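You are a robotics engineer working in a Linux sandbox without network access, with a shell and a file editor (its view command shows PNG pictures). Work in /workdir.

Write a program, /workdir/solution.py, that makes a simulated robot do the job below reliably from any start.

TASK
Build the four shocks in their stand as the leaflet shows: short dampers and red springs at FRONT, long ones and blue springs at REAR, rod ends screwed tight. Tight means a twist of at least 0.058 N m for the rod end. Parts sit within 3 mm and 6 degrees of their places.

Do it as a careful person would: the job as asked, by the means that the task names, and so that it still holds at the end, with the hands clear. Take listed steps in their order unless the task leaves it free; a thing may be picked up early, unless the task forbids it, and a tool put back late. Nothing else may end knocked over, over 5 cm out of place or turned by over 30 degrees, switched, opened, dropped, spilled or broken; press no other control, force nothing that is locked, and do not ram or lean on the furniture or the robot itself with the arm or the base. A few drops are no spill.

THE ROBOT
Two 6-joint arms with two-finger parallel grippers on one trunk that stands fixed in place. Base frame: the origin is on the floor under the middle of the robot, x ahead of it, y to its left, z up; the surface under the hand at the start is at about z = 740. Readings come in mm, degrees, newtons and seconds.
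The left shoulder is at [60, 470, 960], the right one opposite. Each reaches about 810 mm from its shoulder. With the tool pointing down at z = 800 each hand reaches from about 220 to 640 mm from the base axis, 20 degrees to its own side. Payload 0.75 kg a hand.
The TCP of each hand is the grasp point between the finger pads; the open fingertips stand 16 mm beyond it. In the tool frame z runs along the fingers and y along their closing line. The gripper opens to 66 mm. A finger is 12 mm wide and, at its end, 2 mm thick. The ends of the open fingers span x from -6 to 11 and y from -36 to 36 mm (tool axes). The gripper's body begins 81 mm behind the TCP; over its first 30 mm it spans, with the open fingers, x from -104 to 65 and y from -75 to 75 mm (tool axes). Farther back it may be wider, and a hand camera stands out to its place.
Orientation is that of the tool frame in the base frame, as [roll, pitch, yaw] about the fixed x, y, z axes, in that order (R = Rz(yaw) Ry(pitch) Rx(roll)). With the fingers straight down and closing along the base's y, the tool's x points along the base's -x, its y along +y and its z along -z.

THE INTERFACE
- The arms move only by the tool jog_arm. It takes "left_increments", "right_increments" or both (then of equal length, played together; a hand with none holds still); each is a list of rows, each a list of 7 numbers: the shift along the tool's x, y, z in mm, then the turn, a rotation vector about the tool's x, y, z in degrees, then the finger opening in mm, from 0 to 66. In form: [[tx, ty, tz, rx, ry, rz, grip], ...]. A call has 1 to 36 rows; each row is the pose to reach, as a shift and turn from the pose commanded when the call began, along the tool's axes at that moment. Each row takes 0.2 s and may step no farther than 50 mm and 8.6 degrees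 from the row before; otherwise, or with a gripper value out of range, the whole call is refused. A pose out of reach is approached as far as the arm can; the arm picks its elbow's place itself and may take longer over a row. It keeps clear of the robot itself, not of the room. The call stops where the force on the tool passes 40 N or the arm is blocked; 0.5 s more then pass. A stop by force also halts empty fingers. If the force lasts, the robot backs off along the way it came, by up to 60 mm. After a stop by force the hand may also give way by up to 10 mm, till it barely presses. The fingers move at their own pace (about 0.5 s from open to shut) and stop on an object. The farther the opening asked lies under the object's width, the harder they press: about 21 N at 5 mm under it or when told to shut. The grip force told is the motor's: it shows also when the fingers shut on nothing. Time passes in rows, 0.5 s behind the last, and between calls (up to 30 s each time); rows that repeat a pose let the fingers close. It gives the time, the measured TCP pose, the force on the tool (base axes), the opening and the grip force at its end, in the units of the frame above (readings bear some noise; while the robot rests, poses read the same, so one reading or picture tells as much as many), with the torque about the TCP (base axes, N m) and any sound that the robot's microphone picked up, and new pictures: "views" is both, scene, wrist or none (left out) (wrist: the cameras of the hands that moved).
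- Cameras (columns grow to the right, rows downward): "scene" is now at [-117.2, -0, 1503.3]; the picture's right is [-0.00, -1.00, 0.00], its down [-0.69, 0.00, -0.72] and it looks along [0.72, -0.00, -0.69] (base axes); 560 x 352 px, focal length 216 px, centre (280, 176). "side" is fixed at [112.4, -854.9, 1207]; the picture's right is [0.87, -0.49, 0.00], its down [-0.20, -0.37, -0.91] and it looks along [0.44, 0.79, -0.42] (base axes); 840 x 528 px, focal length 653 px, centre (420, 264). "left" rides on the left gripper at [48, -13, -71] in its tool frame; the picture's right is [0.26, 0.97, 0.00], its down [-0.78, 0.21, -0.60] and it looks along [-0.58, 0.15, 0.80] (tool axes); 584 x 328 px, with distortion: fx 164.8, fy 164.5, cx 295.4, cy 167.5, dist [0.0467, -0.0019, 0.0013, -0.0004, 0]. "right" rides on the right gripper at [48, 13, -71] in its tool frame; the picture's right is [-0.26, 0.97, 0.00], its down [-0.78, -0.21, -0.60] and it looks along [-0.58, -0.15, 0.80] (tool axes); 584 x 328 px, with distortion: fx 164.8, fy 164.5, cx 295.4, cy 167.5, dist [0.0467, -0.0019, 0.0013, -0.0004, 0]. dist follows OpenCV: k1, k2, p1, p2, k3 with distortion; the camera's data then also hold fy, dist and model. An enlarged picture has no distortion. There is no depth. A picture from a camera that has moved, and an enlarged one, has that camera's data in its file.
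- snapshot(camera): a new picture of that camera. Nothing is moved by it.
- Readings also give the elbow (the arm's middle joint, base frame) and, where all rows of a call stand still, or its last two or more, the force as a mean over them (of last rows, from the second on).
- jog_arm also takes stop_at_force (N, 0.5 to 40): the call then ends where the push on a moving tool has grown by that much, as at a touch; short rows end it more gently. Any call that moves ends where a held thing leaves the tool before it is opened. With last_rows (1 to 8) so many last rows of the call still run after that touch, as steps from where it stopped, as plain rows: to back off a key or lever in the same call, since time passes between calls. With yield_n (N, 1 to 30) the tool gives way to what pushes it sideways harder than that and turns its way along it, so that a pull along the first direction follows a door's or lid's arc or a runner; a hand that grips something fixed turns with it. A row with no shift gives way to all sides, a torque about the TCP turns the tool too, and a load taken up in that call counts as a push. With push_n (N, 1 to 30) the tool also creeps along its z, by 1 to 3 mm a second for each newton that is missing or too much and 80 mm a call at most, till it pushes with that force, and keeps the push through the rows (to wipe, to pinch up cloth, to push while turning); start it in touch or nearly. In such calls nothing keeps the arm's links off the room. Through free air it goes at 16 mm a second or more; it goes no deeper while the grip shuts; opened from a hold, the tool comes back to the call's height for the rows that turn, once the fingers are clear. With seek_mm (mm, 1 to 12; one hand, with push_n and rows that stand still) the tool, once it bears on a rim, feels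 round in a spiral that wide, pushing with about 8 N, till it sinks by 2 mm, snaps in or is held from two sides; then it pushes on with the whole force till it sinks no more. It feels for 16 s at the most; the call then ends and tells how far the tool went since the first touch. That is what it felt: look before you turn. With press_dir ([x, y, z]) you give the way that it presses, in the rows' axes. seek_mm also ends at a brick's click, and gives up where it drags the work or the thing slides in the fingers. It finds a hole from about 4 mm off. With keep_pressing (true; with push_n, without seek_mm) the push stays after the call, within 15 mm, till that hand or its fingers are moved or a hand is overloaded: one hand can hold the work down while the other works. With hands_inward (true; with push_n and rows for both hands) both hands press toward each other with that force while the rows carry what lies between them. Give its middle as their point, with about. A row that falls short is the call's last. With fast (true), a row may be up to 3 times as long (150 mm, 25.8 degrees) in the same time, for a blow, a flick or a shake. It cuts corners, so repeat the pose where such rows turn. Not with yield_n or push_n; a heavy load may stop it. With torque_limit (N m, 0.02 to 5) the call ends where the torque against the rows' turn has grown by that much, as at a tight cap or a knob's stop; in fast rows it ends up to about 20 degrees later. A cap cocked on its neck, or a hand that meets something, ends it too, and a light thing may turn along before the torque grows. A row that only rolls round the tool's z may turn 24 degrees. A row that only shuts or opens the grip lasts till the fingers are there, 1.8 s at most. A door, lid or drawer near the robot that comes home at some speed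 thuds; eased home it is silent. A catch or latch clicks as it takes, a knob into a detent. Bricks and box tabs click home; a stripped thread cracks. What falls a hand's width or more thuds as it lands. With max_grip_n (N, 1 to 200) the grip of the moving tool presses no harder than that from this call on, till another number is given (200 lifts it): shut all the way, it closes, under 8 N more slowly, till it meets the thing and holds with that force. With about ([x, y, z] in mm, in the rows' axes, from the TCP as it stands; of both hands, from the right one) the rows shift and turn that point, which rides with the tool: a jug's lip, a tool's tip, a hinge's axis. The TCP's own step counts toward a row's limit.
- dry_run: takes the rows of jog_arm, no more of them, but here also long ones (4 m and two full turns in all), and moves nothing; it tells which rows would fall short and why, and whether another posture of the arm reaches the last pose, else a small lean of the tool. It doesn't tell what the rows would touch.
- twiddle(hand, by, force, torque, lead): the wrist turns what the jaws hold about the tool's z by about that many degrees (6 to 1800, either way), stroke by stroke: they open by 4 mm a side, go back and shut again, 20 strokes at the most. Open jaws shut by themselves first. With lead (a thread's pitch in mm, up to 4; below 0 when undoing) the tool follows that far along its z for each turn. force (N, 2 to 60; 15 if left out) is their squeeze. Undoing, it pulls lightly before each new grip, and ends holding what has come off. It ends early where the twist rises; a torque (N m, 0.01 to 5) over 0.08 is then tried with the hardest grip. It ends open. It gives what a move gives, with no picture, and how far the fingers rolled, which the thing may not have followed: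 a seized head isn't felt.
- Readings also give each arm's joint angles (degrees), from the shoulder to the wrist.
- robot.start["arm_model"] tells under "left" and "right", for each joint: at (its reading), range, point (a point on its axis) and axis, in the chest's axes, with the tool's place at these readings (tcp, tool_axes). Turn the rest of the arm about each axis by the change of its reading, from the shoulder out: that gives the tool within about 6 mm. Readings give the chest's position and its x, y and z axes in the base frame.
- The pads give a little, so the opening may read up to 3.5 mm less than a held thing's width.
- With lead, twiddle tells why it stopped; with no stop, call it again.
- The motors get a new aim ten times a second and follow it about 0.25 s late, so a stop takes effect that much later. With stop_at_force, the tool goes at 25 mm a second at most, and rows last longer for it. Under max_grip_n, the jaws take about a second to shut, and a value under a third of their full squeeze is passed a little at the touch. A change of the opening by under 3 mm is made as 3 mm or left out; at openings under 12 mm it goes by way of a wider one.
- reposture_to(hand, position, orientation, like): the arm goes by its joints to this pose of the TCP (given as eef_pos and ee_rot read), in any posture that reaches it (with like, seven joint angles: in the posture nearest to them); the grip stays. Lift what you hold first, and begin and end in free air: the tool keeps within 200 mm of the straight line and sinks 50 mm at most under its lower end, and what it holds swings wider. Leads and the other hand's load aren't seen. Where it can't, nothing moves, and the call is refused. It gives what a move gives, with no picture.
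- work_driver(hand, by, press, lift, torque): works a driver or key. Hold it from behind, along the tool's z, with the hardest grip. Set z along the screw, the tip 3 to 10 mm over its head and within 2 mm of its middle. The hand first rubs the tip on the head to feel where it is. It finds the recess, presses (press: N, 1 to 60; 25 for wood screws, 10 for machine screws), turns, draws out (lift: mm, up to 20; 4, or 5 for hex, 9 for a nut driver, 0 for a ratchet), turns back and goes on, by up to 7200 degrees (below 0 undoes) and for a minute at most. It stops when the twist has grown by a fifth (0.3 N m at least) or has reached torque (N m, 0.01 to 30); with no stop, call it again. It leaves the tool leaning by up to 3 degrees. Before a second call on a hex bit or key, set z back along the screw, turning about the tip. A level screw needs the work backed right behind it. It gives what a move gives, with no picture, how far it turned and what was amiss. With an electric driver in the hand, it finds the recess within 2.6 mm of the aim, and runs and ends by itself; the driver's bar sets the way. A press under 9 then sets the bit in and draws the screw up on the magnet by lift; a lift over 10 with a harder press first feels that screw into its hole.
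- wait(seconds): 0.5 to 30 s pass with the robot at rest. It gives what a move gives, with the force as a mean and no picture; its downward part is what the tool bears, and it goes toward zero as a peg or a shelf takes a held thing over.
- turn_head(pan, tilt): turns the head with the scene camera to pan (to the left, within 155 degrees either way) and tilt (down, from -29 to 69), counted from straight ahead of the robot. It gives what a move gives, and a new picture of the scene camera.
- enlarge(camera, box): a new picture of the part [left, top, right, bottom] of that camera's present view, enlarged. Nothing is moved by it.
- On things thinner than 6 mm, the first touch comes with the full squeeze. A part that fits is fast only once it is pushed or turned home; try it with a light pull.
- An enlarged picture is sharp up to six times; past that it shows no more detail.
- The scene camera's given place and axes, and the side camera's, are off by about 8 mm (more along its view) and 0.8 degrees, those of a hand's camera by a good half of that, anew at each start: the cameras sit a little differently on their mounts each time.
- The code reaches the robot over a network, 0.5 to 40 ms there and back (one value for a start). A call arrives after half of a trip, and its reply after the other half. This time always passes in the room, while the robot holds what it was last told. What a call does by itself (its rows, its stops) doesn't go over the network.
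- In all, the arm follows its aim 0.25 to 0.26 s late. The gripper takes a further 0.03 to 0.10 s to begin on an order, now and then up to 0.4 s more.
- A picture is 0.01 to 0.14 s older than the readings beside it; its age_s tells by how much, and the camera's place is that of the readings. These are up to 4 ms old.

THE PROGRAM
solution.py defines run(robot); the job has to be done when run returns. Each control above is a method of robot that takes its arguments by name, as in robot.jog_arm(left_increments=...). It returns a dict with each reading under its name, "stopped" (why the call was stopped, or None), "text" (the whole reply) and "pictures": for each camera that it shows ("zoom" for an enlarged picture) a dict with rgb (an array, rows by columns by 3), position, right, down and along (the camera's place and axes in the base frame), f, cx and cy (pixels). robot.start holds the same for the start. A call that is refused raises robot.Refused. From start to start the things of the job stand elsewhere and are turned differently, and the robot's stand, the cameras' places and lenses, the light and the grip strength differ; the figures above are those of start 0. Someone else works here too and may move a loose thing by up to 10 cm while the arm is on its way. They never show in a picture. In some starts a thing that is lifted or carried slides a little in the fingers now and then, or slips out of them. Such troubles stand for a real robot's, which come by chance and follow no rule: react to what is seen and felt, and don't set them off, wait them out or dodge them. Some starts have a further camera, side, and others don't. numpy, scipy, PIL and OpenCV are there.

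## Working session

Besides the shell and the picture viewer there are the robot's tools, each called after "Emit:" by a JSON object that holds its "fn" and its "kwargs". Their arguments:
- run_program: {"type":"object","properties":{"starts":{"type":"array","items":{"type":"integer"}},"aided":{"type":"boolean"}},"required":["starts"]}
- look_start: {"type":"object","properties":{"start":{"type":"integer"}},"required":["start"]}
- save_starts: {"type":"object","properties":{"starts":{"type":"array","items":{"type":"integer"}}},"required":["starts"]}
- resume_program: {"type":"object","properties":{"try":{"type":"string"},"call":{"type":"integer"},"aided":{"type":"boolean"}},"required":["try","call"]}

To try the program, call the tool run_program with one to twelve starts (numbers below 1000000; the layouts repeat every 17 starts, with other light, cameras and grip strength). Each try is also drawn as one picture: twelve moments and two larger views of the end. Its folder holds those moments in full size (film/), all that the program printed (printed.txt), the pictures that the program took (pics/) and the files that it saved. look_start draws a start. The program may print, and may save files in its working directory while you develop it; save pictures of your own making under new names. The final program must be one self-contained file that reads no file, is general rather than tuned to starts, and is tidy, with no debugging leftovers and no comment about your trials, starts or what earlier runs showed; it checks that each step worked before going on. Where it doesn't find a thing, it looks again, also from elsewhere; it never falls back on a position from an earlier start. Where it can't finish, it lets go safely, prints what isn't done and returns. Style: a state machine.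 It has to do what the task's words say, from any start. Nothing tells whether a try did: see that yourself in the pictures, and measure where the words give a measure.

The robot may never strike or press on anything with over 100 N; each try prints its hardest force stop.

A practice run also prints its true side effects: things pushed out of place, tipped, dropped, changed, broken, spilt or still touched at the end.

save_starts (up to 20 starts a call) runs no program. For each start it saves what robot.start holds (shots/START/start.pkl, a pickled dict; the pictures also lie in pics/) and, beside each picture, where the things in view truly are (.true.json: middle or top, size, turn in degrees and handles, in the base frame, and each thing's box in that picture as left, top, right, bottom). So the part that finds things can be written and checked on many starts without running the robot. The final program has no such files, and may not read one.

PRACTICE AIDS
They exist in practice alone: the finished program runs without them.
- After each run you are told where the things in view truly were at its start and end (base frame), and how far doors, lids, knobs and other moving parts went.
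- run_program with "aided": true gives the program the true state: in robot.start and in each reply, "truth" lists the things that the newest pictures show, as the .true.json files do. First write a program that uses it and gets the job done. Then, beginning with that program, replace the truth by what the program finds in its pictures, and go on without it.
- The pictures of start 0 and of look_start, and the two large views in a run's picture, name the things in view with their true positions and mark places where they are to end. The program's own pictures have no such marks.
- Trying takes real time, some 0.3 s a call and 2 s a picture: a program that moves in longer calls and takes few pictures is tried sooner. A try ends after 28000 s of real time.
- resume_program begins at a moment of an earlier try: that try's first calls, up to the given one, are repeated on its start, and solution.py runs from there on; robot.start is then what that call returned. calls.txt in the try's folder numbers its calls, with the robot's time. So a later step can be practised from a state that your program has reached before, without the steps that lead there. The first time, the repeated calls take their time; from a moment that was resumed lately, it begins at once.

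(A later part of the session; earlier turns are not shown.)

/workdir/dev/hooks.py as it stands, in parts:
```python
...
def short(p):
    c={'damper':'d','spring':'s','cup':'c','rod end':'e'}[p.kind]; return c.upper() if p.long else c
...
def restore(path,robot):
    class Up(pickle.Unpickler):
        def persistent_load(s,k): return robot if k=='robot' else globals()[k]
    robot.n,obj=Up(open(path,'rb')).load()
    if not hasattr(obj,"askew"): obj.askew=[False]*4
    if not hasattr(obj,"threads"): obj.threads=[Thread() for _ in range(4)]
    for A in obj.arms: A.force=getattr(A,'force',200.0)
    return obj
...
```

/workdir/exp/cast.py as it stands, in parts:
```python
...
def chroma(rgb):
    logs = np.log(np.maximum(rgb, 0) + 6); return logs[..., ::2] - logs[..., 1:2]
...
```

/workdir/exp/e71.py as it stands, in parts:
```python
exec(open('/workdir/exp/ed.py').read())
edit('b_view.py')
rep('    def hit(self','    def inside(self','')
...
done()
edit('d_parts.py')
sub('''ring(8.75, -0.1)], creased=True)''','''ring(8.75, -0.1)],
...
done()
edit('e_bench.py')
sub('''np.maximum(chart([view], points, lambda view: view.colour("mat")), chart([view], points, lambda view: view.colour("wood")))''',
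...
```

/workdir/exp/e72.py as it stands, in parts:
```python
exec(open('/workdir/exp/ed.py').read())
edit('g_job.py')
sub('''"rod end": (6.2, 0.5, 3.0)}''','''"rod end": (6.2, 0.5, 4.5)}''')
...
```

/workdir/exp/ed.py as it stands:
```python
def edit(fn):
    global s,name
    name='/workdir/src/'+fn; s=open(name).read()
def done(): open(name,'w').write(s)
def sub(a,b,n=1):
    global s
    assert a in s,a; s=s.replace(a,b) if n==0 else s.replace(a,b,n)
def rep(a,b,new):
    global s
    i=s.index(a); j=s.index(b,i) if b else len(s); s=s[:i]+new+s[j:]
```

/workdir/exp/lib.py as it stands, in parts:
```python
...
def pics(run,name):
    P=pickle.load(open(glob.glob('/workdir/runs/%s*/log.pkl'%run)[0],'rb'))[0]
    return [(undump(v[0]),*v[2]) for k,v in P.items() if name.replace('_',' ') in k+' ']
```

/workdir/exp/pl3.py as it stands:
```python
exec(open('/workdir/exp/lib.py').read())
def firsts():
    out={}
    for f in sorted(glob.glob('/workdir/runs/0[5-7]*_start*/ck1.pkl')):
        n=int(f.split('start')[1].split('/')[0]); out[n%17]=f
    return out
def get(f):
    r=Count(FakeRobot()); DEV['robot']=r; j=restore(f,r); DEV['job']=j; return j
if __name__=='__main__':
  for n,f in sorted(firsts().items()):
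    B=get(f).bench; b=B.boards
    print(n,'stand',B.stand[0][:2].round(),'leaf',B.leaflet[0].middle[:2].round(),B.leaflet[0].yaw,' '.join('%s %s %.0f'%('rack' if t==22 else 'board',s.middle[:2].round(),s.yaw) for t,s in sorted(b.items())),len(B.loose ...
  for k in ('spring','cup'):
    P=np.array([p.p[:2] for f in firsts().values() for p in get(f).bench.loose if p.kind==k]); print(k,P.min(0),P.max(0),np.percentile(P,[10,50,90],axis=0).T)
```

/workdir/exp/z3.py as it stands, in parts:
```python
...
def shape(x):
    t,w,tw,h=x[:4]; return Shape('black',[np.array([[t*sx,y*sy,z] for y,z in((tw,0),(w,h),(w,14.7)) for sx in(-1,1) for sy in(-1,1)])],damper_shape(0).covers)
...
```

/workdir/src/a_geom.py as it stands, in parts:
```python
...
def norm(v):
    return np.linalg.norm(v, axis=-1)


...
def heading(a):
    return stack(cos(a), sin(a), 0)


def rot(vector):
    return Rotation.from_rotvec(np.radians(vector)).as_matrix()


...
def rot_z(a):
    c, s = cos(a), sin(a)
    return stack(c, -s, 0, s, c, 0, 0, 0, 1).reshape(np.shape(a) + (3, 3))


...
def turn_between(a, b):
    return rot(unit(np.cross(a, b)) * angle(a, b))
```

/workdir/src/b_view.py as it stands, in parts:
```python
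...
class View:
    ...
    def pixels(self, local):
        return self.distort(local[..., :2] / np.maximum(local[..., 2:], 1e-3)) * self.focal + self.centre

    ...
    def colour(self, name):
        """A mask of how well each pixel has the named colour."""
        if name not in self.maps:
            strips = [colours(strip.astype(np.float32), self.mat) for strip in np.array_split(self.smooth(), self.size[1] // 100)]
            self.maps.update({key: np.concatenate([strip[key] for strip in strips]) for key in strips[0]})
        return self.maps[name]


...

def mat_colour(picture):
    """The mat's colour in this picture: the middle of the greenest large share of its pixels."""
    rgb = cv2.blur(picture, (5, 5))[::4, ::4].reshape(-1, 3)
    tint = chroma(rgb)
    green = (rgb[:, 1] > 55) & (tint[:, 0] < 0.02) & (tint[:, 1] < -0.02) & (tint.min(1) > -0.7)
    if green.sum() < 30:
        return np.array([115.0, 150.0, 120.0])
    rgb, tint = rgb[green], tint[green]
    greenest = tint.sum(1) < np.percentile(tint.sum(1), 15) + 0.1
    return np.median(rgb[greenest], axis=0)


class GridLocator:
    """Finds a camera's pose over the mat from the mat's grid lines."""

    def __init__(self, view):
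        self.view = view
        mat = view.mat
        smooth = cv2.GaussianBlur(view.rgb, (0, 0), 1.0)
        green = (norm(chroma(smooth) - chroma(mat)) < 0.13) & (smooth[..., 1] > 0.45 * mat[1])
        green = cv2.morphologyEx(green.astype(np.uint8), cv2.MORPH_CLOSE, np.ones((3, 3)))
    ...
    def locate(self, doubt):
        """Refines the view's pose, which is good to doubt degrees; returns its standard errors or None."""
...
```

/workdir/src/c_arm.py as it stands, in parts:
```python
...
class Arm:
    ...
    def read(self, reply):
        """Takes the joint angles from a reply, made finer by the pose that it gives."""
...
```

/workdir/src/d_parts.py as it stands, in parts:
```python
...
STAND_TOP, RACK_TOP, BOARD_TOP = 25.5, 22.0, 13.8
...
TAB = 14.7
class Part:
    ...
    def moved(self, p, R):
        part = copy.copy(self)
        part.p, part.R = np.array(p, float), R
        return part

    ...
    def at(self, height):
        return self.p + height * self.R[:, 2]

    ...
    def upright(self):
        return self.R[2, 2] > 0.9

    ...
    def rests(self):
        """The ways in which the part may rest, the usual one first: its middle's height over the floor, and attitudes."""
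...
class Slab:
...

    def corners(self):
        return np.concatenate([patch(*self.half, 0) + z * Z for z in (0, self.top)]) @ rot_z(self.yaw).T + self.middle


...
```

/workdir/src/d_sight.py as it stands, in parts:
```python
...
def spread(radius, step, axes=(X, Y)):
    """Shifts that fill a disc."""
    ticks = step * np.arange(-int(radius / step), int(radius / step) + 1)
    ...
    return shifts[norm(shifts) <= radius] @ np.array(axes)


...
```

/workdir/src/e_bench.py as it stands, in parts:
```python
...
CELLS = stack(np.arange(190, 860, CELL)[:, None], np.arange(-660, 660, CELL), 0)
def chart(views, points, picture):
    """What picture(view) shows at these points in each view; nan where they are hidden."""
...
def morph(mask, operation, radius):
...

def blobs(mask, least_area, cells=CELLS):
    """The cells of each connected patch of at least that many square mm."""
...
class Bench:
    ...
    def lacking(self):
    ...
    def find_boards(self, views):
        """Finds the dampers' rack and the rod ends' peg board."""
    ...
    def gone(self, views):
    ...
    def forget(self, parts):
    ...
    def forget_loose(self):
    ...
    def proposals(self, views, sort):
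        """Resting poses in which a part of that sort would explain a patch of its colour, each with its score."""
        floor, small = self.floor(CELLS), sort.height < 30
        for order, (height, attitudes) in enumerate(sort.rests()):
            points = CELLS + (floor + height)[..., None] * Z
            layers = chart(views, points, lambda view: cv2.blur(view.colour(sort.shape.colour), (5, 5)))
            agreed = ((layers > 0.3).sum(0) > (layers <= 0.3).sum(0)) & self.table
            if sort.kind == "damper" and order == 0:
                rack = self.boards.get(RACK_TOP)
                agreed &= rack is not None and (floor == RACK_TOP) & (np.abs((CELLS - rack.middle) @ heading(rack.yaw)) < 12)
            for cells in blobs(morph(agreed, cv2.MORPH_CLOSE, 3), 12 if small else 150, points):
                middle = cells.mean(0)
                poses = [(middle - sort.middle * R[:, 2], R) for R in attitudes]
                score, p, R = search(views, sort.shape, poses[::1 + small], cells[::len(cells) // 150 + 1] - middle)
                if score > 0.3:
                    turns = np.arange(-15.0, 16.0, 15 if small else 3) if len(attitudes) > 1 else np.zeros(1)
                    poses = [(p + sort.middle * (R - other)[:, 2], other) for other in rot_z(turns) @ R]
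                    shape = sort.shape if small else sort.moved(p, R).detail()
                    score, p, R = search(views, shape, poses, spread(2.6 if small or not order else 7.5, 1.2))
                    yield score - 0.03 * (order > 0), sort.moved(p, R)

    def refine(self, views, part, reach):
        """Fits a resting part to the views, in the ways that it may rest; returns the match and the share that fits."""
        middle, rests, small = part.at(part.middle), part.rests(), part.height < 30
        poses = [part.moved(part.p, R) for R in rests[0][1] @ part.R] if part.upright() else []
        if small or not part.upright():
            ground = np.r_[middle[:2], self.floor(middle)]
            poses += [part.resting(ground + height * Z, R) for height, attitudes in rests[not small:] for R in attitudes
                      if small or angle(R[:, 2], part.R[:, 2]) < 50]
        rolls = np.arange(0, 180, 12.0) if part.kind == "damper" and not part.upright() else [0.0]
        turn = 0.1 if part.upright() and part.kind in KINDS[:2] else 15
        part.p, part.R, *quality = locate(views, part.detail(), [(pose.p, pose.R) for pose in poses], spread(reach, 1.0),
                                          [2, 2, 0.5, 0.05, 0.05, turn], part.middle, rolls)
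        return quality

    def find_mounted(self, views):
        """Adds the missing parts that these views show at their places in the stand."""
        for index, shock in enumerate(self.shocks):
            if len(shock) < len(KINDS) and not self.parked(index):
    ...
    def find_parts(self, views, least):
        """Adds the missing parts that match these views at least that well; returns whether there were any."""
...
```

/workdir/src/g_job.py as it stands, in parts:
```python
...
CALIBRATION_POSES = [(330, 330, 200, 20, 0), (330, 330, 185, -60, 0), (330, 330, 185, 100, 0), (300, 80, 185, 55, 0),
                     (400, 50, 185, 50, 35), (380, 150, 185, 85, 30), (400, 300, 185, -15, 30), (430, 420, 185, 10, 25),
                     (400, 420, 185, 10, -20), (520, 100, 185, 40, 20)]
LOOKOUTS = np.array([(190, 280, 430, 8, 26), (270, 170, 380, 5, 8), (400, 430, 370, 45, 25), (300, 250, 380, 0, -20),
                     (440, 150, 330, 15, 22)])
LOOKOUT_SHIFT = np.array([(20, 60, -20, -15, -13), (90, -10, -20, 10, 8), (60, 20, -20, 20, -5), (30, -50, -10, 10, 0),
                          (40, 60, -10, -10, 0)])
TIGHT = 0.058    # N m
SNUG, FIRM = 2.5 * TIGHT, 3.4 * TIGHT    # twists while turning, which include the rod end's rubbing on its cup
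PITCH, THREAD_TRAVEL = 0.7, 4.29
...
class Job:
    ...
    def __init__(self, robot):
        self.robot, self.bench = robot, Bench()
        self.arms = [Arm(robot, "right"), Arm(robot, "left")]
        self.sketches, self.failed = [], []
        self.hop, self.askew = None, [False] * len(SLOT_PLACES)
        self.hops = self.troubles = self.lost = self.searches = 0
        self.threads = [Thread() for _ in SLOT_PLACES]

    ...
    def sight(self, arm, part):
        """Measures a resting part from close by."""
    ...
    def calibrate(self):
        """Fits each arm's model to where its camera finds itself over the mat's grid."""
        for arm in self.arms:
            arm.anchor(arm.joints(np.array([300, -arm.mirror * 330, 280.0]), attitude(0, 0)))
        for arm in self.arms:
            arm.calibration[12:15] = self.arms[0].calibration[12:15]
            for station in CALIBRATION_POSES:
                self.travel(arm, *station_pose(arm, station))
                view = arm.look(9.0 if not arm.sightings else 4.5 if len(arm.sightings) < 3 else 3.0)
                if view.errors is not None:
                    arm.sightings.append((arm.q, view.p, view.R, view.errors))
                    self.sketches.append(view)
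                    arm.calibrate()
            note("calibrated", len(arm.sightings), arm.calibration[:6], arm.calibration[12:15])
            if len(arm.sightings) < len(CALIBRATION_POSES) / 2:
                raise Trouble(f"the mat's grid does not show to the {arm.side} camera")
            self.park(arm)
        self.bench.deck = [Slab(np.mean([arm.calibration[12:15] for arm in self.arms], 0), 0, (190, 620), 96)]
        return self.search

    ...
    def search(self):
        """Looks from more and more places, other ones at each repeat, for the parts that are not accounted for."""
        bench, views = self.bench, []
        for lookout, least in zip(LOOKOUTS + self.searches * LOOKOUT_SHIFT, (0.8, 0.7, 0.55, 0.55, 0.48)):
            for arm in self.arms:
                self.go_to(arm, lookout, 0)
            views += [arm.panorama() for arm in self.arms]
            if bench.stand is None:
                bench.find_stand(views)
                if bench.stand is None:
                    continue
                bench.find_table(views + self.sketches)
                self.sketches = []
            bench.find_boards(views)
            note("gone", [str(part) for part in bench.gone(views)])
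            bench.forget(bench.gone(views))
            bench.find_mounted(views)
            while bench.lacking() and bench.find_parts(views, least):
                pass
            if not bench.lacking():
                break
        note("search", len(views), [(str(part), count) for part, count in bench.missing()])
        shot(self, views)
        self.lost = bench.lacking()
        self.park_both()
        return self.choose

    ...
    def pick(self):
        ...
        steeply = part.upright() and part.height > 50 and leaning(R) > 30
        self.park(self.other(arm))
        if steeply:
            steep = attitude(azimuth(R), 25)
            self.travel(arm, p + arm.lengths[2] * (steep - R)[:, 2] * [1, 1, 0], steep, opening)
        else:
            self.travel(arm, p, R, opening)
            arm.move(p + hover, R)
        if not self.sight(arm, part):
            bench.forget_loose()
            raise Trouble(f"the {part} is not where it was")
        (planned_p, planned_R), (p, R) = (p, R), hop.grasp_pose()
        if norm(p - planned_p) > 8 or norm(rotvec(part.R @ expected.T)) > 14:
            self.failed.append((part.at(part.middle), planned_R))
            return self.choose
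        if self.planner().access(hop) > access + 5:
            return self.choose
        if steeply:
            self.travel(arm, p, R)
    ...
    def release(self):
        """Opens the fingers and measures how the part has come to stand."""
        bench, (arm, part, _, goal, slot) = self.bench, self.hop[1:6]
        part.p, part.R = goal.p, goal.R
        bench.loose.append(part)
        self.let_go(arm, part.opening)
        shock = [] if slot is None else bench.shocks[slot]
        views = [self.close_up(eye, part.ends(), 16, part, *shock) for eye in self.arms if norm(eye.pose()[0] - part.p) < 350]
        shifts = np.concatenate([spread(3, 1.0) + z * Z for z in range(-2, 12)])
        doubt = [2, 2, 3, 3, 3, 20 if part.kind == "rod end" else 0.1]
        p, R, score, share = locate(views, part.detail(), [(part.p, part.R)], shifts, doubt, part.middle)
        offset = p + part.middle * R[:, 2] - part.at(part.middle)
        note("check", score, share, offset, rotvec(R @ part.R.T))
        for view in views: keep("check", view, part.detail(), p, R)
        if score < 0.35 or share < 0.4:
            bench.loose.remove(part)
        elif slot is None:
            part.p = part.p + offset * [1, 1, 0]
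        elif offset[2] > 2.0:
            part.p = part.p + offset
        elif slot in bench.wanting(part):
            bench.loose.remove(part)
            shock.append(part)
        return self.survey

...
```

View /workdir/v/a.png

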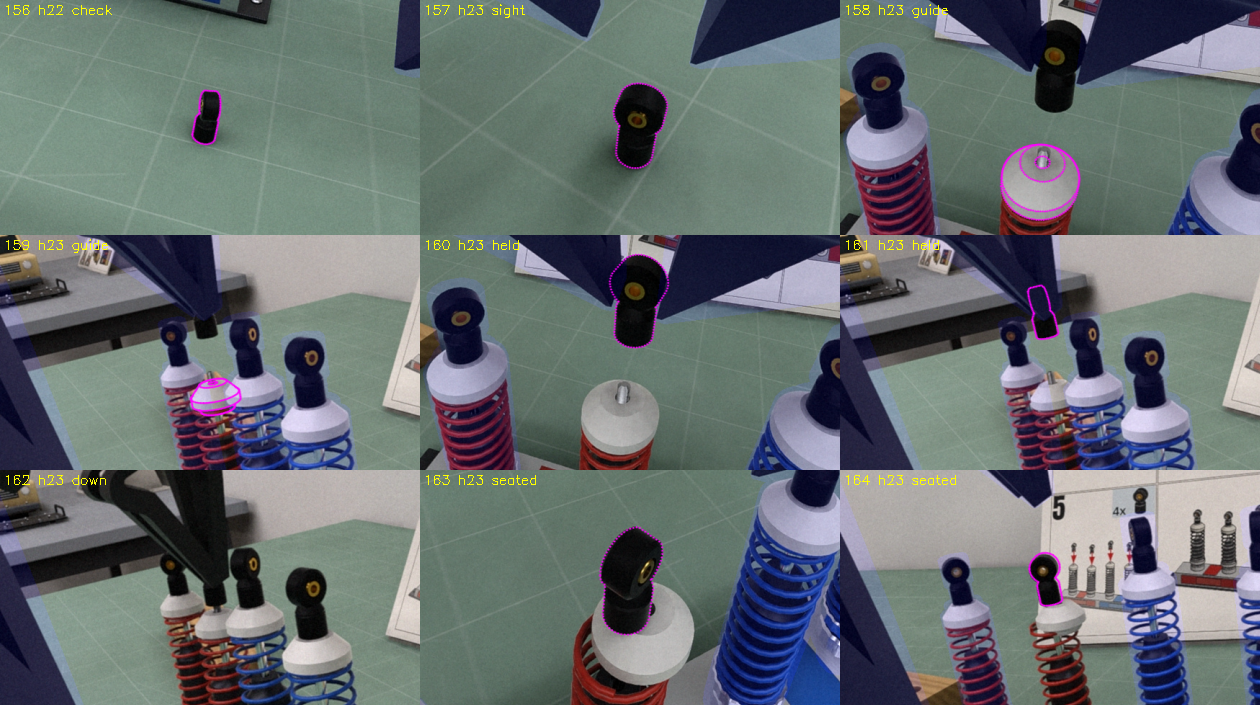

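```bash
cd /workdir; sed -n 125,483p src/c_arm.py
```

```text
                rows.append(np.r_[seen_p - p - R @ seat, rotvec(seen_R @ (R @ axes).T)]
                            / np.hypot(errors, [0.3, 0.3, 0.3, 0.08, 0.08, 0.08]))
            return np.concatenate(rows)

        fit = least_squares(misfit, self.calibration, loss="soft_l1", f_scale=2.0, x_scale=self.DOUBT, max_nfev=15)
        self.calibration, self.drift = fit.x, np.zeros(6)

    # --- readings and pictures

    def read(self, reply):
        """Takes the joint angles from a reply, made finer by the pose that it gives."""
        q = np.array(reply[self.side + "_joint angles"])[self.used] * self.signs + self.zeros
        seen_p = np.array(reply[self.side + "_eef_pos"])
        seen_R = Rotation.from_euler("xyz", reply[self.side + "_ee_rot"], degrees=True).as_matrix()

        def misfit(joints):
            p, R = self.forward(joints)
            return np.r_[(seen_p - p) / 0.06, rotvec(seen_R @ R.T) / 0.04, (q - joints) / 0.04]

        error = misfit(q)
        slope = np.array([error - misfit(q + 0.01 * e) for e in np.eye(6)]).T / 0.01
        self.q = q + np.linalg.lstsq(slope, error, rcond=None)[0]
        self.gap = reply[self.side + "_finger_gap"]
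        self.reply = reply

    def placed(self, picture, mat=None):
        """The picture as a view in the world; the pose read with it brings the joints up to date."""
        view = View(picture, mat)
        R = view.R @ self.camera_seat[1].T
        p = view.p - R @ self.camera_seat[0]
        self.q = self.q + wrap(self.inverse(p, R) - self.inverse(*self.forward(self.q)))
        view.p, view.R = self.camera()
        self.hide_fingers(view)
        return view

    def hide_fingers(self, view):
        p, R = self.pose()
        for finger in finger_points(self.gap, zs=(16, 0, -20, -40, -54)):
            view.block(finger @ R.T + p, 0.6 * view.scale(p))

    def look(self, doubt=1.0):
        """A wide picture; where it shows the grid, the hand's pose is corrected by it."""
        view = self.placed(self.robot.snapshot(camera=self.side)["pictures"][self.side])
        view.errors = GridLocator(view).locate(doubt)
        if view.errors is not None and doubt <= 1:
            p, R = self.camera()
            known = np.array([0.6, 0.6, 0.6, 0.15, 0.15, 0.15]) ** 2
            gain = known / (known + view.errors ** 2)
            turn = gain[3:] * rotvec(view.R @ R.T)
            shift = gain[:3] * (view.p - p) + np.cross(np.radians(turn), self.pose()[0] - p)
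            self.drift = self.drift + np.r_[shift, turn]
            view.p, view.R = self.camera()
        return view

    def enlarged(self, wide, middle, half):
        middle = np.clip(middle, half, wide.size - half)
        box = [int(round(x)) for x in np.r_[middle - half, middle + half]]
        return self.placed(self.robot.enlarge(camera=self.side, box=box)["pictures"]["zoom"], wide.mat).lit_like(wide)

    def zoom(self, wide, points, margin=6.0, most=6.0):
        """An enlarged picture that holds these world points with a margin (mm) round them."""
        points = np.atleast_2d(points)
        wide.p, wide.R = self.camera()
        local = (points - wide.p) @ wide.R
        uv = wide.pixels(local)
        pad = margin * wide.focal[0] / max(local[:, 2].min(), 20.0)
        middle = (uv.min(0) + uv.max(0)) / 2
        half = wide.size / 2 * np.clip(((np.ptp(uv, axis=0) + 2 * pad) / wide.size).max(), 1 / most, 0.9)
        view = self.enlarged(wide, middle, half)
        view.demand = 0.25
        return view

    def panorama(self, power=4.2):
        """The half of the wide view that the shut fingers leave free, stitched from enlarged pictures."""
        wide = self.placed(self.robot.snapshot(camera=self.side)["pictures"][self.side])
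        focal, half = power * wide.focal[0], wide.size / (2 * power)
        size = (focal * np.array([3.0, 1.1])).astype(int)
        lens = np.array([[focal, 0, 1.5 * focal], [0, focal, focal], [0, 0, 1]])
        rgb, best = np.zeros((size[1], size[0], 3), np.float32), np.zeros(size[::-1], np.uint8)
        inland = np.minimum.outer(*(np.minimum(np.arange(n), np.arange(n)[::-1]) for n in wide.size[::-1])).astype(np.uint8)
        for v in np.linspace(half[1], wide.centre[1] - 0.5 * half[1], 3):
            for u in np.linspace(1.25 * half[0], wide.size[0] - 1.25 * half[0], 5):
                tile = self.enlarged(wide, np.array([u, v]), half)
                (fx, fy), (cx, cy) = tile.focal, tile.centre
                warp = lens @ self.camera()[1].T @ tile.R @ np.linalg.inv([[fx, 0, cx], [0, fy, cy], [0, 0, 1]])
                depth = cv2.warpPerspective(inland, warp, size)
                rgb[depth > best] = cv2.warpPerspective(tile.rgb, warp, size)[depth > best]
                best = np.maximum(best, depth)
        p, R = self.camera()
        view = View(dict(rgb=rgb, f=focal, cx=lens[0, 2] + 0.5, cy=lens[1, 2] + 0.5, position=p,
                         right=R[:, 0], down=R[:, 1], along=R[:, 2]), wide.mat)
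        view.blocked[best < 2] = 255
        self.hide_fingers(view)
        view.errors = GridLocator(view).locate(1.0)
        view.rgb = cv2.convertScaleAbs(view.rgb)
        return view

    # --- moves

    def lag_terms(self, q, direction):
        load = self.load(q)
        return np.c_[np.ones(6), load, direction, direction * np.abs(load)]

    def lag(self, q, direction):
        """How far the command has to lead the joints while they slide that way (0: stay put)."""
        return (self.friction * self.lag_terms(q, direction)).sum(1)

    def jitter(self):
        """Standard error, in each joint, of the aim that the motors get."""
        p, R = self.forward(self.q)
        shaken = [self.inverse(p + 0.3 * e, R) for e in np.eye(3)] + [self.inverse(p, rot(0.25 * e) @ R) for e in np.eye(3)]
        return norm(wrap(np.array(shaken) - self.inverse(p, R)).T)

    def learn_friction(self, lag, direction, pushed):
        terms, jitter = self.lag_terms(self.q, direction), self.jitter()
        for j in np.flatnonzero(pushed):
            doubt = self.friction_doubt[j] + np.diag((0.06 * self.FRICTION_DOUBT[j]) ** 2)
            variance = terms[j] @ doubt @ terms[j] + jitter[j] ** 2 + 0.06 ** 2
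            surprise = lag[j] - self.friction[j] @ terms[j]
            gain = doubt @ terms[j] / (variance * max(1.0, surprise ** 2 / variance / 4))
            self.friction[j] += gain * surprise
            self.friction_doubt[j] = doubt - np.outer(gain, terms[j] @ doubt)

    def send(self, commands):
        """Plays (joints, opening) commands, one a row, with rows put between those too far apart."""
        poses, (p0, R0) = [], self.aim
        for q, grip in commands:
            p, R = self.forward(np.clip(q, self.limits[:, 0] + 0.05, self.limits[:, 1] - 0.05))
            turn = rotvec(R0.T @ R)
            steps = int(max(norm(p - p0) / 48, norm(turn) / 8.4)) + 1
            poses += [(p0 + (p - p0) * k / steps, R0 @ rot(turn * k / steps), grip) for k in range(1, steps + 1)]
            p0, R0 = p, R
        while poses:
            count = len(poses) if len(poses) <= 36 else min(36, len(poses) - 6)
            (p0, R0), batch, poses = self.aim, poses[:count], poses[count:]
            far = [k for k, pose in enumerate(batch) if norm(rotvec(R0.T @ pose[1])) > 150]
            if far:
                batch, poses = batch[:far[0]], batch[far[0]:] + poses
            rows = [[*map(float, np.r_[R0.T @ (p - p0), rotvec(R0.T @ R)]), min(float(grip), 66.0)] for p, R, grip in batch]
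            reply = self.robot.jog_arm(**{self.side + "_increments": rows})
            self.aim, self.grip = batch[-1][:2], batch[-1][2]
            self.read(reply)
            p, R = self.forward(self.q)
            if reply["stopped"] or norm(p - self.aim[0]) > 70 or norm(rotvec(R @ self.aim[1].T)) > 14:
                self.aim, self.adrift = (p, R), True
                raise Trouble(f"the {self.side} arm was held up: {reply['stopped'] or 'it fell short'}")

    def anchor(self, q):
        """Goes to a posture by an absolute command, after which the aim is known exactly."""
        p, R = self.forward(q)
        joints = np.zeros(7)
        joints[self.used] = (q - self.zeros) * self.signs
        self.read(self.robot.reposture_to(hand=self.side, position=p.tolist(), like=joints.tolist(),
                                          orientation=Rotation.from_matrix(R).as_euler("xyz", degrees=True).tolist()))
        self.aim, self.adrift = (p, R), False

    def regain(self):
        """After a stop the aim is not known: lifts the hand clear and anchors it there."""
        if self.adrift:
            self.shift(45 * Z)
            self.anchor(self.q + self.lag(self.q, np.zeros(6)))

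    def leading(self, path, grip):
        """The commands that draw the joints along these postures, and the way in which each joint slides last."""
        commands, last, direction = [], self.q, np.zeros(6)
        for q in path:
            step = q - last
            moving = np.abs(step) > 0.02
            direction = np.where(moving, np.sign(step), direction)
            last = np.where(moving, q, last)
            commands.append((q + self.lag(q, direction), grip))
        return commands, direction

    def glide(self, path, grip=None, dwell=3, free=True):
        """Follows a list of joint postures and ends with the command in the middle of the joints' play."""
        grip = self.grip if grip is None else grip
        (commands, direction), goal = self.leading(path, grip), path[-1]
        self.send(commands + commands[-1:] * dwell + [(goal + self.lag(goal, np.zeros(6)), grip)])
        if free:
            self.learn_friction(commands[-1][0] - self.q, direction, (direction != 0) & (np.abs(self.q - goal) < 2.5))

    def relax(self):
        """Takes off whatever force the hand exerts."""
        self.send([(self.q + self.lag(self.q, np.zeros(6)), self.grip)])

    def line(self, poses, step=25.0, start=None):
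        """Joint postures along straight pieces through these poses."""
        path, (p0, R0) = [], start or self.pose()
        for p, R in poses:
            turn = rotvec(R0.T @ R)
            steps = int(max(norm(p - p0) / step, norm(turn) / min(7.0, step))) + 1
            path += [self.joints(p0 + (p - p0) * k / steps, R0 @ rot(turn * k / steps)) for k in range(1, steps + 1)]
            p0, R0 = p, R
        return path

    def sweep(self, q0, q1):
        """Postures along a straight line in the joints."""
        steps = int(max(np.abs(q1 - q0) / [3.5, 3.5, 4, 5, 5, 6.5])) + 1
        return [q0 + (q1 - q0) * k / steps for k in range(1, steps + 1)]

    def cone(self, point, pad, R, turn):
        """Postures, as far as the arm reaches, that turn the tool from R round the upright with the pad on the point."""
        attitudes = rot_z(np.linspace(0, turn, int(abs(turn) / 7) + 2)[1:]) @ R
        postures = (self.joints(point - turned @ pad, turned) for turned in attitudes)
        return list(itertools.takewhile(lambda q: self.margin(q) > 0, postures)) or [self.q]

    def twist(self, readings=0):
        """The torque (N m) against a turn round the tool's z: as last read, or the mean with so many more readings."""
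        torques = [self.reply[self.side + "_wrist_torque"]]
        for _ in range(readings):
            self.squeeze(self.grip, 1)
            torques.append(self.reply[self.side + "_wrist_torque"])
        twisted(self, [-dot(torque, self.forward(self.q)[1][:, 2]) for torque in torques])
        return -dot(np.mean(torques, 0), self.forward(self.q)[1][:, 2])

    def turn(self, path, rows, point):
        """Turns what the fingers hold along the path, so many rows at a time; yields the hand's azimuth after each piece.

        Between the pieces the commands are steered so that the pads keep to the upright through the point.
        """
        poses, bias = [self.forward(q) for q, _ in self.leading(path, 0)[0]], np.zeros(3)
        for k in range(0, len(poses), rows):
            self.send([(self.inverse(p + bias, R), 0) for p, R in poses[k:k + rows]])
            bias = np.clip(bias + 0.6 * (point - self.spot(PAD)) * [1, 1, 0], -7, 7)
            yield azimuth(self.pose()[1])

    def bulk(self):
        """Points over the hand and what it holds, in the tool's frame."""
        return np.concatenate([gripper_points(self.gap)] + ([self.held.in_hand()] if self.held else []))

    def body(self, q):
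        """Points over the links, the hand and what it holds, in the world."""
        p, R = self.model_pose(q, self.calibration)
        return np.r_[self.bulk() @ R.T + p, self.links(q)]

    def berth(self, other, p, R):
        """How near this arm comes to the other one on its way to that pose."""
        busy = cKDTree(other.body(other.q))
        return min(busy.query(self.body(q))[0].min() for q in self.sweep(self.q, self.joints(p, R))[::-2])

    def over(self, p, R, ceiling):
        """The place straight over p at which the hand and what it holds clear the ceiling."""
        return p + max(ceiling - p[2] - (self.bulk() @ R[2]).min(), 0) * Z

    def rise(self, ceiling):
        p, R = self.pose()
        if self.over(p, R, ceiling)[2] > p[2] + 4:
            self.move(self.over(p, R, ceiling), R)

    def swing(self, p, R, ceiling, walls, grip=None):
        """Goes to a pose by the joints, with the shoulder raised wherever the way would dip under the ceiling or meet a wall."""
        path, bulk = np.array(self.sweep(self.q, self.joints(p, R))), self.bulk()
        raised = np.zeros(len(path))
        for k, q in enumerate(path[:-1]):
            spare = min(20, 7 * (k + 1), 7 * (len(path) - 1 - k))
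            while raised[k] < 40:
                place, axes = self.model_pose(q - raised[k] * np.eye(6)[1], self.calibration)
                points = bulk @ axes.T + place
                if points[:, 2].min() > ceiling + spare - 3 and walls.clearance(points) > spare / 2:
                    break
                raised[k] += 1
        apart = np.abs(np.subtract.outer(*[np.arange(len(path))] * 2))
        path[:-1, 1] -= (raised - 3 * apart).max(1)[:-1]
        self.glide(list(path), grip)

    def move(self, p, R, grip=None, step=25.0, free=True):
        self.glide(self.line([(p, R)], step), grip, free=free)

    def settle(self, p, R, within=0.4, tries=6, point=np.zeros(3), weights=(1, 1, 0.5)):
        """Corrects the pose until that point of the tool is within so many mm of its place."""
        for attempt in range(tries + 1):
            now_p, now_R = self.pose()
            error = norm((p + R @ point - now_p - now_R @ point) * weights)
            if attempt == tries or error < within and norm(rotvec(R @ now_R.T)) < 1.0:
                return error
            self.move(p, R)

    def squeeze(self, opening, rows=2):
        """Works the fingers alone; returns the gap that they come to."""
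        self.read(self.robot.jog_arm(**{self.side + "_increments": [[0.0] * 6 + [min(float(opening), 66.0)]] * rows}))
        self.grip = opening
        return self.gap

    def limit_grip(self, force):
        """Has the fingers press no harder than that from now on."""
        if force != self.force:
            self.read(self.robot.jog_arm(**{self.side + "_increments": [[0.0] * 6 + [float(self.grip)]] * 2}, max_grip_n=force))
            self.force = force

    def spot(self, point):
        """Where that point of the tool is in the world."""
        p, R = self.pose()
        return p + R @ point

    def shift(self, step):
        """Shifts the command without turning it, which keeps the aim steady."""
        p, R = self.aim
        self.send([(self.inverse(p + step, R), self.grip)])

    def lower(self, point, entry, R, depth, lead=0.0):
        """Lowers a point of the tool onto entry and up to depth beyond it; returns how deep it got.

        The steps keep within the fan of directions in which no joint has to turn back; lead starts them farther out.
        """
        out = unit((entry - self.shoulder) * [1, 1, 0])
        side = np.cross(Z, out)
        elbow, wrist = self.chain(self.joints(entry - R @ point, R))[:2]
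        least, most = (link[2] / dot(link, out) for link in (wrist - elbow, wrist - self.shoulder))
        slant = min(-0.05, most - 0.15)
        start = entry - R @ point + 16 * (Z - slant * out) + lead * out - 2.8 * side
        for _ in range(3):
            self.move(start + 8 * (Z - slant * out) - 3 * side, R)
            q = self.joints(start, R)
            sliding = np.sign(q - self.q) * [0, 0, 0, 1, 1, 1] + [1, 1, 1, 0, 0, 0]
            self.send([(q + self.lag(q, sliding), self.grip)] * 2)
            wide = dot(self.spot(point) - entry, out + slant * Z) - lead
            note("wide", wide)
            if -1.3 < wide < 2.5:
                break
            start = start - 0.8 * (wide - 0.4) * out
        parked, last_aside, stalled, lowest = False, np.inf, 0.0, np.inf
        while True:
            offset = self.spot(point) - entry
            trace(offset @ np.array([out, side, Z]).T)
            height, aside = offset[2], -dot(offset, side)
            if height < lowest - 0.4:
                lowest, stalled = height, 0.0
            if height < -depth or stalled > (4.5 if height < 2 else 9):
                return -height
            down = np.clip(0.3 * abs(height), 1.0, 2.5)
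            wide = dot(offset, out) + slant * max(height, 0)
            outward = np.clip((slant * down - 0.45 * (wide - 0.2)) * (height > 0), (least - 0.15) * down, most * down)
            if parked or height < 0.5:
                sideways = 0.0
            elif aside < 0.65:
                parked, sideways = True, -1.3
            else:
                sideways = np.clip(0.5 * (aside - 0.3), 0.2, 1.6) + 0.25 * (last_aside - aside < 0.1)
            self.shift(outward * out + sideways * side - down * Z)
            last_aside, stalled = aside, stalled + down

    def touch_down(self):
        """Lowers the hand step by step till it comes no farther, and takes its weight off."""
        heights = []
        while len(heights) < 7 or heights[-7] - heights[-1] > 3:
            self.shift(-2.5 * Z)
            heights.append(self.pose()[0][2])
        self.relax()

    def coax(self, point, entry, R, depth):
        """Works a tapered tip that has caught in its slot's mouth on in, turning it to and fro under a light push."""
        for turn in (5, -5, 9, -9):
            offset, turned = self.spot(point) - entry, rot_z(turn) @ R
            self.move(entry + offset * [-0.5, -0.5, 1] - 6 * Z - turned @ point, turned, free=False)
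            note("coax", self.spot(point) - entry)
            if self.spot(point)[2] < entry[2] - 6:
                self.move(entry - (depth + 2) * Z - R @ point, R, free=False)
                break
        return (entry - self.spot(point))[2]
```

```bash
cd /workdir; cp -r src keep/src089; cat exp/ed.py; cat > exp/cast2.py <<'E'
exec(open('/workdir/exp/lib.py').read())
import re,random
def new(picture):
    rgb = cv2.blur(picture, (5, 5))[::4, ::4].reshape(-1, 3)
    red, blue = chroma(rgb).T
    green = (rgb[:, 1] > 55) & (red + blue < -0.05) & (np.abs(red - blue) < 0.6) & (red + blue > -0.9)
    if green.sum() < 30:
        return np.array([115.0, 150.0, 120.0])
    rgb, tint = rgb[green], (red + blue)[green]
    return np.median(rgb[tint < np.percentile(tint, 15) + 0.1], axis=0)
fs=[f for f in glob.glob('/workdir/runs/0[78]*_start*/pics/*.png') if f.endswith(('left.png','right.png'))]
random.seed(0); random.shuffle(fs); D=[]
for f in fs[:1500]:
    im=np.array(Image.open(f).convert('RGB')).astype(np.float32)
    a,b=mat_colour(im),new(im); D.append((norm(chroma(a)-chroma(b)),abs(np.log(a[1]/b[1])),f,a,b))
d=np.array([x[:2] for x in D]); print(np.percentile(d,[50,90,99,100],axis=0).T)
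for x in [x for x in sorted(D,key=lambda x:-x[0]) if 'start165' not in x[2]][:6]: print(x)
for x in [x for x in sorted(D,key=lambda x:-x[1]) if 'start165' not in x[2]][:4]: print(x)
for x in [x for x in D if 'start165' in x[2] and 'left' in x[2]][:4]: print(x)
E
python3 exp/cast2.py
cat > exp/stops.py <<'E'
import glob,numpy as np
for F in (0.15,0.162,0.174,0.197):
  out=[]
  for f in sorted(glob.glob('/workdir/runs/08[89]_*/notes.txt')):
    for l in open(f):
        if l.startswith('screwed') and int(l.split()[1])>20:
            w=l.split(); end=2206-float(w[2]); t=np.array(w[3:],float)/100; a=end-6.5*np.arange(len(t))[::-1]
            k=[a[i] for i in range(4,len(t)) if np.median(t[i-(4 if a[i]<2206 else 2):i+1])>=F]
            out.append(k[0] if k else 2345)
  print(F,np.percentile(out,[0,5,25,50,75,95,100]).round())
E
python3 exp/stops.py
cat > exp/racks.py <<'E'
exec(open('/workdir/exp/pl3.py').read().split("if __name__")[0])
E_=[]
for f in sorted(glob.glob('/workdir/runs/0[78]*_start*/ck1.pkl')):
    try: B=get(f).bench
    except Exception as e: continue
    r=B.boards.get(RACK_TOP); d=[p for p in B.loose if p.kind=='damper' and p.upright()]
    if r is None: print('no rack',f); continue
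    loc=np.array([(p.p-r.middle)@rot_z(r.yaw) for p in d])[:,:2]; loc=loc[np.argsort(loc[:,1])]
    if len(d)==4: E_.append(loc)
    else: print(f,loc.round().tolist())
E_=np.array(E_); print(len(E_),E_.mean(0)); e=E_-E_.mean(0); print(np.abs(e).max(0), np.percentile(norm(e),[50,90,99,100]))
E
python3 exp/racks.py
```

```text
def edit(fn):
    global s,name
    name='/workdir/src/'+fn; s=open(name).read()
def done(): open(name,'w').write(s)
def sub(a,b,n=1):
    global s
    assert a in s,a; s=s.replace(a,b) if n==0 else s.replace(a,b,n)
def rep(a,b,new):
    global s
    i=s.index(a); j=s.index(b,i) if b else len(s); s=s[:i]+new+s[j:]
[[0.   0.   0.33 0.34]
 [0.   0.01 0.09 0.83]]
(np.float32(0.03495897), np.float32(0.020067522), '/workdir/runs/088_start159/pics/1490_right.png', array([ 95.08, 126.84, 120.04], dtype=float32), array([ 96.68, 124.32, 117.32], dtype=float32))
(np.float32(0.013314502), np.float32(0.0032084915), '/workdir/runs/078_start150/pics/546_left.png', array([121.58, 149.84, 134.48], dtype=float32), array([122.48, 149.36, 132.84], dtype=float32))
(np.float32(0.009987197), np.float32(0.019560562), '/workdir/runs/071_start130/pics/110_right.png', array([84.32, 97.2 , 79.52], dtype=float32), array([86.64, 99.12, 81.74], dtype=float32))
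(np.float32(0.009596628), np.float32(0.068277285), '/workdir/runs/089_start160/pics/048_left.png', array([136.96, 163.64, 153.36], dtype=float32), array([129.04, 152.84, 142.64], dtype=float32))
(np.float32(0.007858899), np.float32(0.0215237), '/workdir/runs/084_start130/pics/2386_left.png', array([121.7 , 148.4 , 125.04], dtype=float32), array([118.4 , 145.24, 121.64], dtype=float32))
(np.float32(0.007455551), np.float32(0.07429652), '/workdir/runs/082_start130/pics/1977_left.png', array([120.08, 146.92, 123.44], dtype=float32), array([111.4 , 136.4 , 113.64], dtype=float32))
(np.float32(0.00627894), np.float32(0.077860266), '/workdir/runs/075_start130/pics/1959_left.png', array([122.  , 149.52, 125.88], dtype=float32), array([113.08, 138.32, 115.68], dtype=float32))
(np.float32(0.007455551), np.float32(0.07429652), '/workdir/runs/082_start130/pics/1977_left.png', array([120.08, 146.92, 123.44], dtype=float32), array([111.4 , 136.4 , 113.64], dtype=float32))
(np.float32(0.009596628), np.float32(0.068277285), '/workdir/runs/089_start160/pics/048_left.png', array([136.96, 163.64, 153.36], dtype=float32), array([129.04, 152.84, 142.64], dtype=float32))
(np.float32(0.00083841616), np.float32(0.057576526), '/workdir/runs/082_start130/pics/2345_left.png', array([126.84, 154.78, 130.2 ], dtype=float32), array([119.6 , 146.12, 122.8 ], dtype=float32))
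(np.float64(0.3361696341800879), np.float64(0.14772695919727452), '/workdir/runs/089_start165/pics/512_left.png', array([115., 150., 120.]), array([140.44, 129.4 ,  98.04], dtype=float32))
(np.float64(0.33113258458215267), np.float64(0.08222283375154045), '/workdir/runs/089_start165/pics/1187_left.png', array([115., 150., 120.]), array([149.04, 138.16, 104.4 ], dtype=float32))
(np.float64(0.33061759924507494), np.float64(0.027874572380372633), '/workdir/runs/089_start165/pics/360_left.png', array([115., 150., 120.]), array([166.4 , 154.24, 117.44], dtype=float32))
(np.float64(0.3364836286989694), np.float64(0.147108898035285), '/workdir/runs/089_start165/pics/160_left.png', array([115., 150., 120.]), array([140.56, 129.48,  98.04], dtype=float32))
0.15 [2222. 2235. 2248. 2260. 2273. 2293. 2313.]
0.162 [2236. 2247. 2268. 2286. 2299. 2312. 2345.]
0.174 [2236. 2248. 2277. 2292. 2306. 2328. 2345.]
0.197 [2236. 2276. 2299. 2312. 2319. 2338. 2345.]
/workdir/runs/089_start167/ck1.pkl [[10.0, -58.0], [-4.0, 24.0], [-3.0, 72.0]]
46 [[ -4.86 -73.26]
 [ -4.99 -25.32]
 [ -4.94  22.56]
 [ -4.87  70.53]]
[[1.57 2.71]
 [1.39 2.72]
 [1.29 2.79]
 [1.31 2.85]] [1.31 1.86 2.75 3.05]
```

```bash
cd /workdir; python3 - <<'E'
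exec(open('/workdir/exp/ed.py').read())
edit('b_view.py')
rep('def mat_colour','class GridLocator','''def mat_colour(picture):
    """The mat's colour in this picture, whatever its cast: the middle of the greenest large share of its pixels."""
    rgb = cv2.blur(picture, (5, 5))[::4, ::4].reshape(-1, 3)
    red, blue = chroma(rgb).T
    green = (rgb[:, 1] > 55) & (red + blue < -0.05) & (red + blue > -0.9) & (np.abs(red - blue) < 0.6)
    if green.sum() < 30:
        return np.array([115.0, 150.0, 120.0])
    rgb, tint = rgb[green], (red + blue)[green]
    return np.median(rgb[tint < np.percentile(tint, 15) + 0.1], axis=0)


''')
done()
edit('d_parts.py')
sub('''    def corners(self):''','''    def holes(self):
        """The places of the dampers in the rack, whose outline comes out too deep when seen from the front."""
        return [self.middle + rot_z(self.yaw) @ [-4, y, self.top] for y in (-72, -24, 24, 72) if self.top == RACK_TOP]

    def corners(self):''')
done()
edit('e_bench.py')
rep('''            points = CELLS + (floor + height)''','''            for cells in blobs(morph(agreed''','''            if sort.kind == "damper" and order == 0:
                for hole in (hole for board in self.boards.values() for hole in board.holes()):
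                    score, p, R = search(views, sort.shape, [(hole - TAB * Z, attitudes[0])], spread(7.5, 1.2))
                    yield score, sort.moved(p, R)
                continue
            points = CELLS + (floor + height)[..., None] * Z
            layers = chart(views, points, lambda view: cv2.blur(view.colour(sort.shape.colour), (5, 5)))
            agreed = ((layers > 0.3).sum(0) > (layers <= 0.3).sum(0)) & self.table
''')
sub('''                    yield score - 0.03 * (order > 0), sort.moved(p, R)
''','''                    yield score - 0.03 * (order > 0), sort.moved(p, R)
                if order == 0 and score < 0.7 and self.cocked(sort, middle):
                    score, p, R = search(views, sort.shape, self.cocked(sort, middle), spread(4, 1.3))
                    yield score - 0.12, sort.moved(p, R)

    def cocked(self, part, middle):
        """The poses in which a rod end with its middle about there may hang askew on a peg."""
        pegs = [peg for board in self.boards.values() for peg in board.pegs() if norm((peg - middle)[:2]) < 14]
        tilts = rot(25 * heading(np.arange(0, 360, 30.0)))
        return [(peg - 4 * Z, R) for peg in pegs if part.kind == "rod end" for tilt in tilts for R in tilt @ part.rests()[0][1][::3]]
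''')
sub('''part.middle, rolls)
        return quality''','''part.middle, rolls)
        if quality[1] < 0.6 and self.cocked(part, middle):
            p, R, *askew = locate(views, part.shape, self.cocked(part, middle), spread(4, 1.0), [2, 2, 2, 6, 6, 15], part.middle)
            if askew[1] > quality[1] + 0.2:    # the fingers will set it upright under its eye
                part.p, part.R, quality = p + part.waist * (R[:, 2] - Z), turn_between(R[:, 2], Z) @ R, askew
        return quality''')
done()
edit('g_job.py')
sub('2.5 * TIGHT, 3.4 * TIGHT','2.5 * TIGHT, 2.8 * TIGHT')
sub('self.hops = self.troubles = self.lost = self.searches = 0','self.hops = self.troubles = self.lost = self.searches = self.misses = 0')
sub('zip(LOOKOUTS + self.searches * LOOKOUT_SHIFT, (0.8, 0.7, 0.55, 0.55, 0.48)):','zip(lookouts, (0.8, 0.7, 0.55, 0.55, 0.48)):')
sub('''        bench, views = self.bench, []
''','''        bench, views, lookouts = self.bench, [], LOOKOUTS + (self.searches + self.misses) % 3 * LOOKOUT_SHIFT
''')
sub('''        if not self.sight(arm, part):
            bench.forget_loose()
''','''        self.misses = 0 if self.sight(arm, part) else self.misses + 1
        if self.misses:
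            bench.forget_loose()
''')
sub('''        for arm in self.arms:
            arm.calibration[12:15] = self.arms[0].calibration[12:15]
''','''        for arm in (arm for arm in self.arms if len(arm.sightings) < len(CALIBRATION_POSES) / 2):
            arm.calibration[12:15] = self.arms[0].calibration[12:15]
''')
sub('''z * Z for z in range(-2, 12)])
        doubt = [2, 2, 3, 3, 3, 20''','''z * Z for z in range(-13 if part.kind == "damper" else -2, 12)])
        doubt = [2, 2, 3, 3, 3, 20''')
sub('''        if score < 0.35 or share < 0.4:
            bench.loose.remove(part)
''','''        if score < 0.35 or share < 0.4:
            bench.loose.remove(part)
        elif part.kind == "damper" and abs(offset[2]) > 9:    # it is of the other length
            bench.loose.remove(part)
            bench.forget_loose()
''')
done()
E
sed -i 's/    if not hasattr(obj,"askew")/    if not hasattr(obj,"misses"): obj.misses=0\n    if not hasattr(obj,"askew")/' dev/hooks.py
cat src/a_geom.py | sed -n 1,100p | grep -n "def \|^[A-Z]"
cat > exp/refind.py <<'E'
exec(open('/workdir/exp/pl3.py').read().split("if __name__")[0])
import time
def redo(run,name='h0_pano',ck=1):
    B=get(glob.glob('/workdir/runs/%s/ck%d.pkl'%(run,ck))[0]).bench; old=B.loose; V=[v[0] for v in pics(run,name)]; t=time.time()
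    for v in V: v.rgb=v.rgb.astype(np.uint8)
    B.loose=[]; B.boards={}
    for k,least in enumerate((0.8,0.7,0.55,0.55,0.48)):
        views=V[:2*k+2]; B.find_boards(views); B.forget(B.gone(views)); B.find_mounted(views)
        while B.lacking() and B.find_parts(views,least): pass
        if not B.lacking() or 2*k+2>=len(V): break
    f=lambda p:'%s%s(%d,%d,%d)'%(short(p),'' if p.upright() else '_',*p.at(p.height/2))
    same=lambda a,b:str(a)==str(b) and norm(a.at(a.middle)-b.at(b.middle))<3 and a.upright()==b.upright()
    print(run,len(views),'/',len(V),'%.0fs'%(time.time()-t),'lack',B.lacking(),'new',[f(p) for p in B.loose if not any(same(p,q) for q in old)],'old',[f(p) for p in old if not any(same(p,q) for q in B.loose)],flush=True)
    return B,views
if __name__=='__main__':
    for r in sys.argv[1:]: redo(*r.split(':')[:2],*map(int,r.split(':')[2:]))
E
(python3 exp/refind.py 089_start167 089_start167:h1_pano:2 089_start16{0,1,2,3,4,6} 088_start15{2,3} > v/o1.txt 2>&1 &  python3 exp/refind.py 088_start15{4,5,6,7,8,9} $(cd runs; ls -d 078_* | head -4) > v/o2.txt 2>&1; wait); cat v/o1.txt v/o2.txt
```

```text
13:X, Y, Z = np.eye(3)
14:GRID = 50.0
15:MAT_HEIGHT = 740.0
24:def norm(v):
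28:def unit(v):
33:def sin(a):
37:def cos(a):
41:def atan2(y, x):
45:def wrap(a, period=360.0):
49:def dot(a, b):
53:def stack(*columns):
57:def heading(a):
61:def rot(vector):
65:def rotvec(R):
69:def rot_z(a):
74:def rot_y(a):
79:def attitude(azimuth, lean):
84:def azimuth(R):
89:def leaning(R):
93:def angle(a, b):
97:def turn_between(a, b):
089_start167 4 / 10 7s lack 0 new ['d(604,222,61)', 'D(602,174,69)'] old ['d(617,188,61)']
089_start167 6 / 10 9s lack 0 new ['d(605,222,61)', 'D(602,174,69)', 'e(523,-188,27)'] old ['d(617,188,61)']
089_start160 6 / 6 6s lack 0 new [] old []
089_start161 4 / 4 6s lack 0 new [] old []
089_start162 4 / 4 6s lack 0 new [] old []
089_start163 4 / 4 7s lack 0 new [] old []
089_start164 4 / 4 5s lack 0 new [] old []
089_start166 2 / 2 4s lack 0 new [] old []
088_start152 4 / 4 6s lack 0 new [] old []
088_start153 4 / 4 7s lack 0 new [] old []
088_start154 2 / 2 5s lack 0 new [] old []
088_start155 6 / 6 8s lack 0 new [] old []
088_start156 6 / 6 8s lack 0 new [] old []
088_start157 4 / 4 7s lack 0 new [] old []
088_start158 4 / 4 5s lack 0 new [] old []
088_start159 4 / 4 6s lack 0 new [] old []
078_start144 4 / 4 6s lack 0 new [] old []
078_start145 6 / 6 7s lack 0 new [] old []
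078_start146 4 / 4 8s lack 0 new [] old []
078_start147 4 / 4 6s lack 0 new [] old []
```

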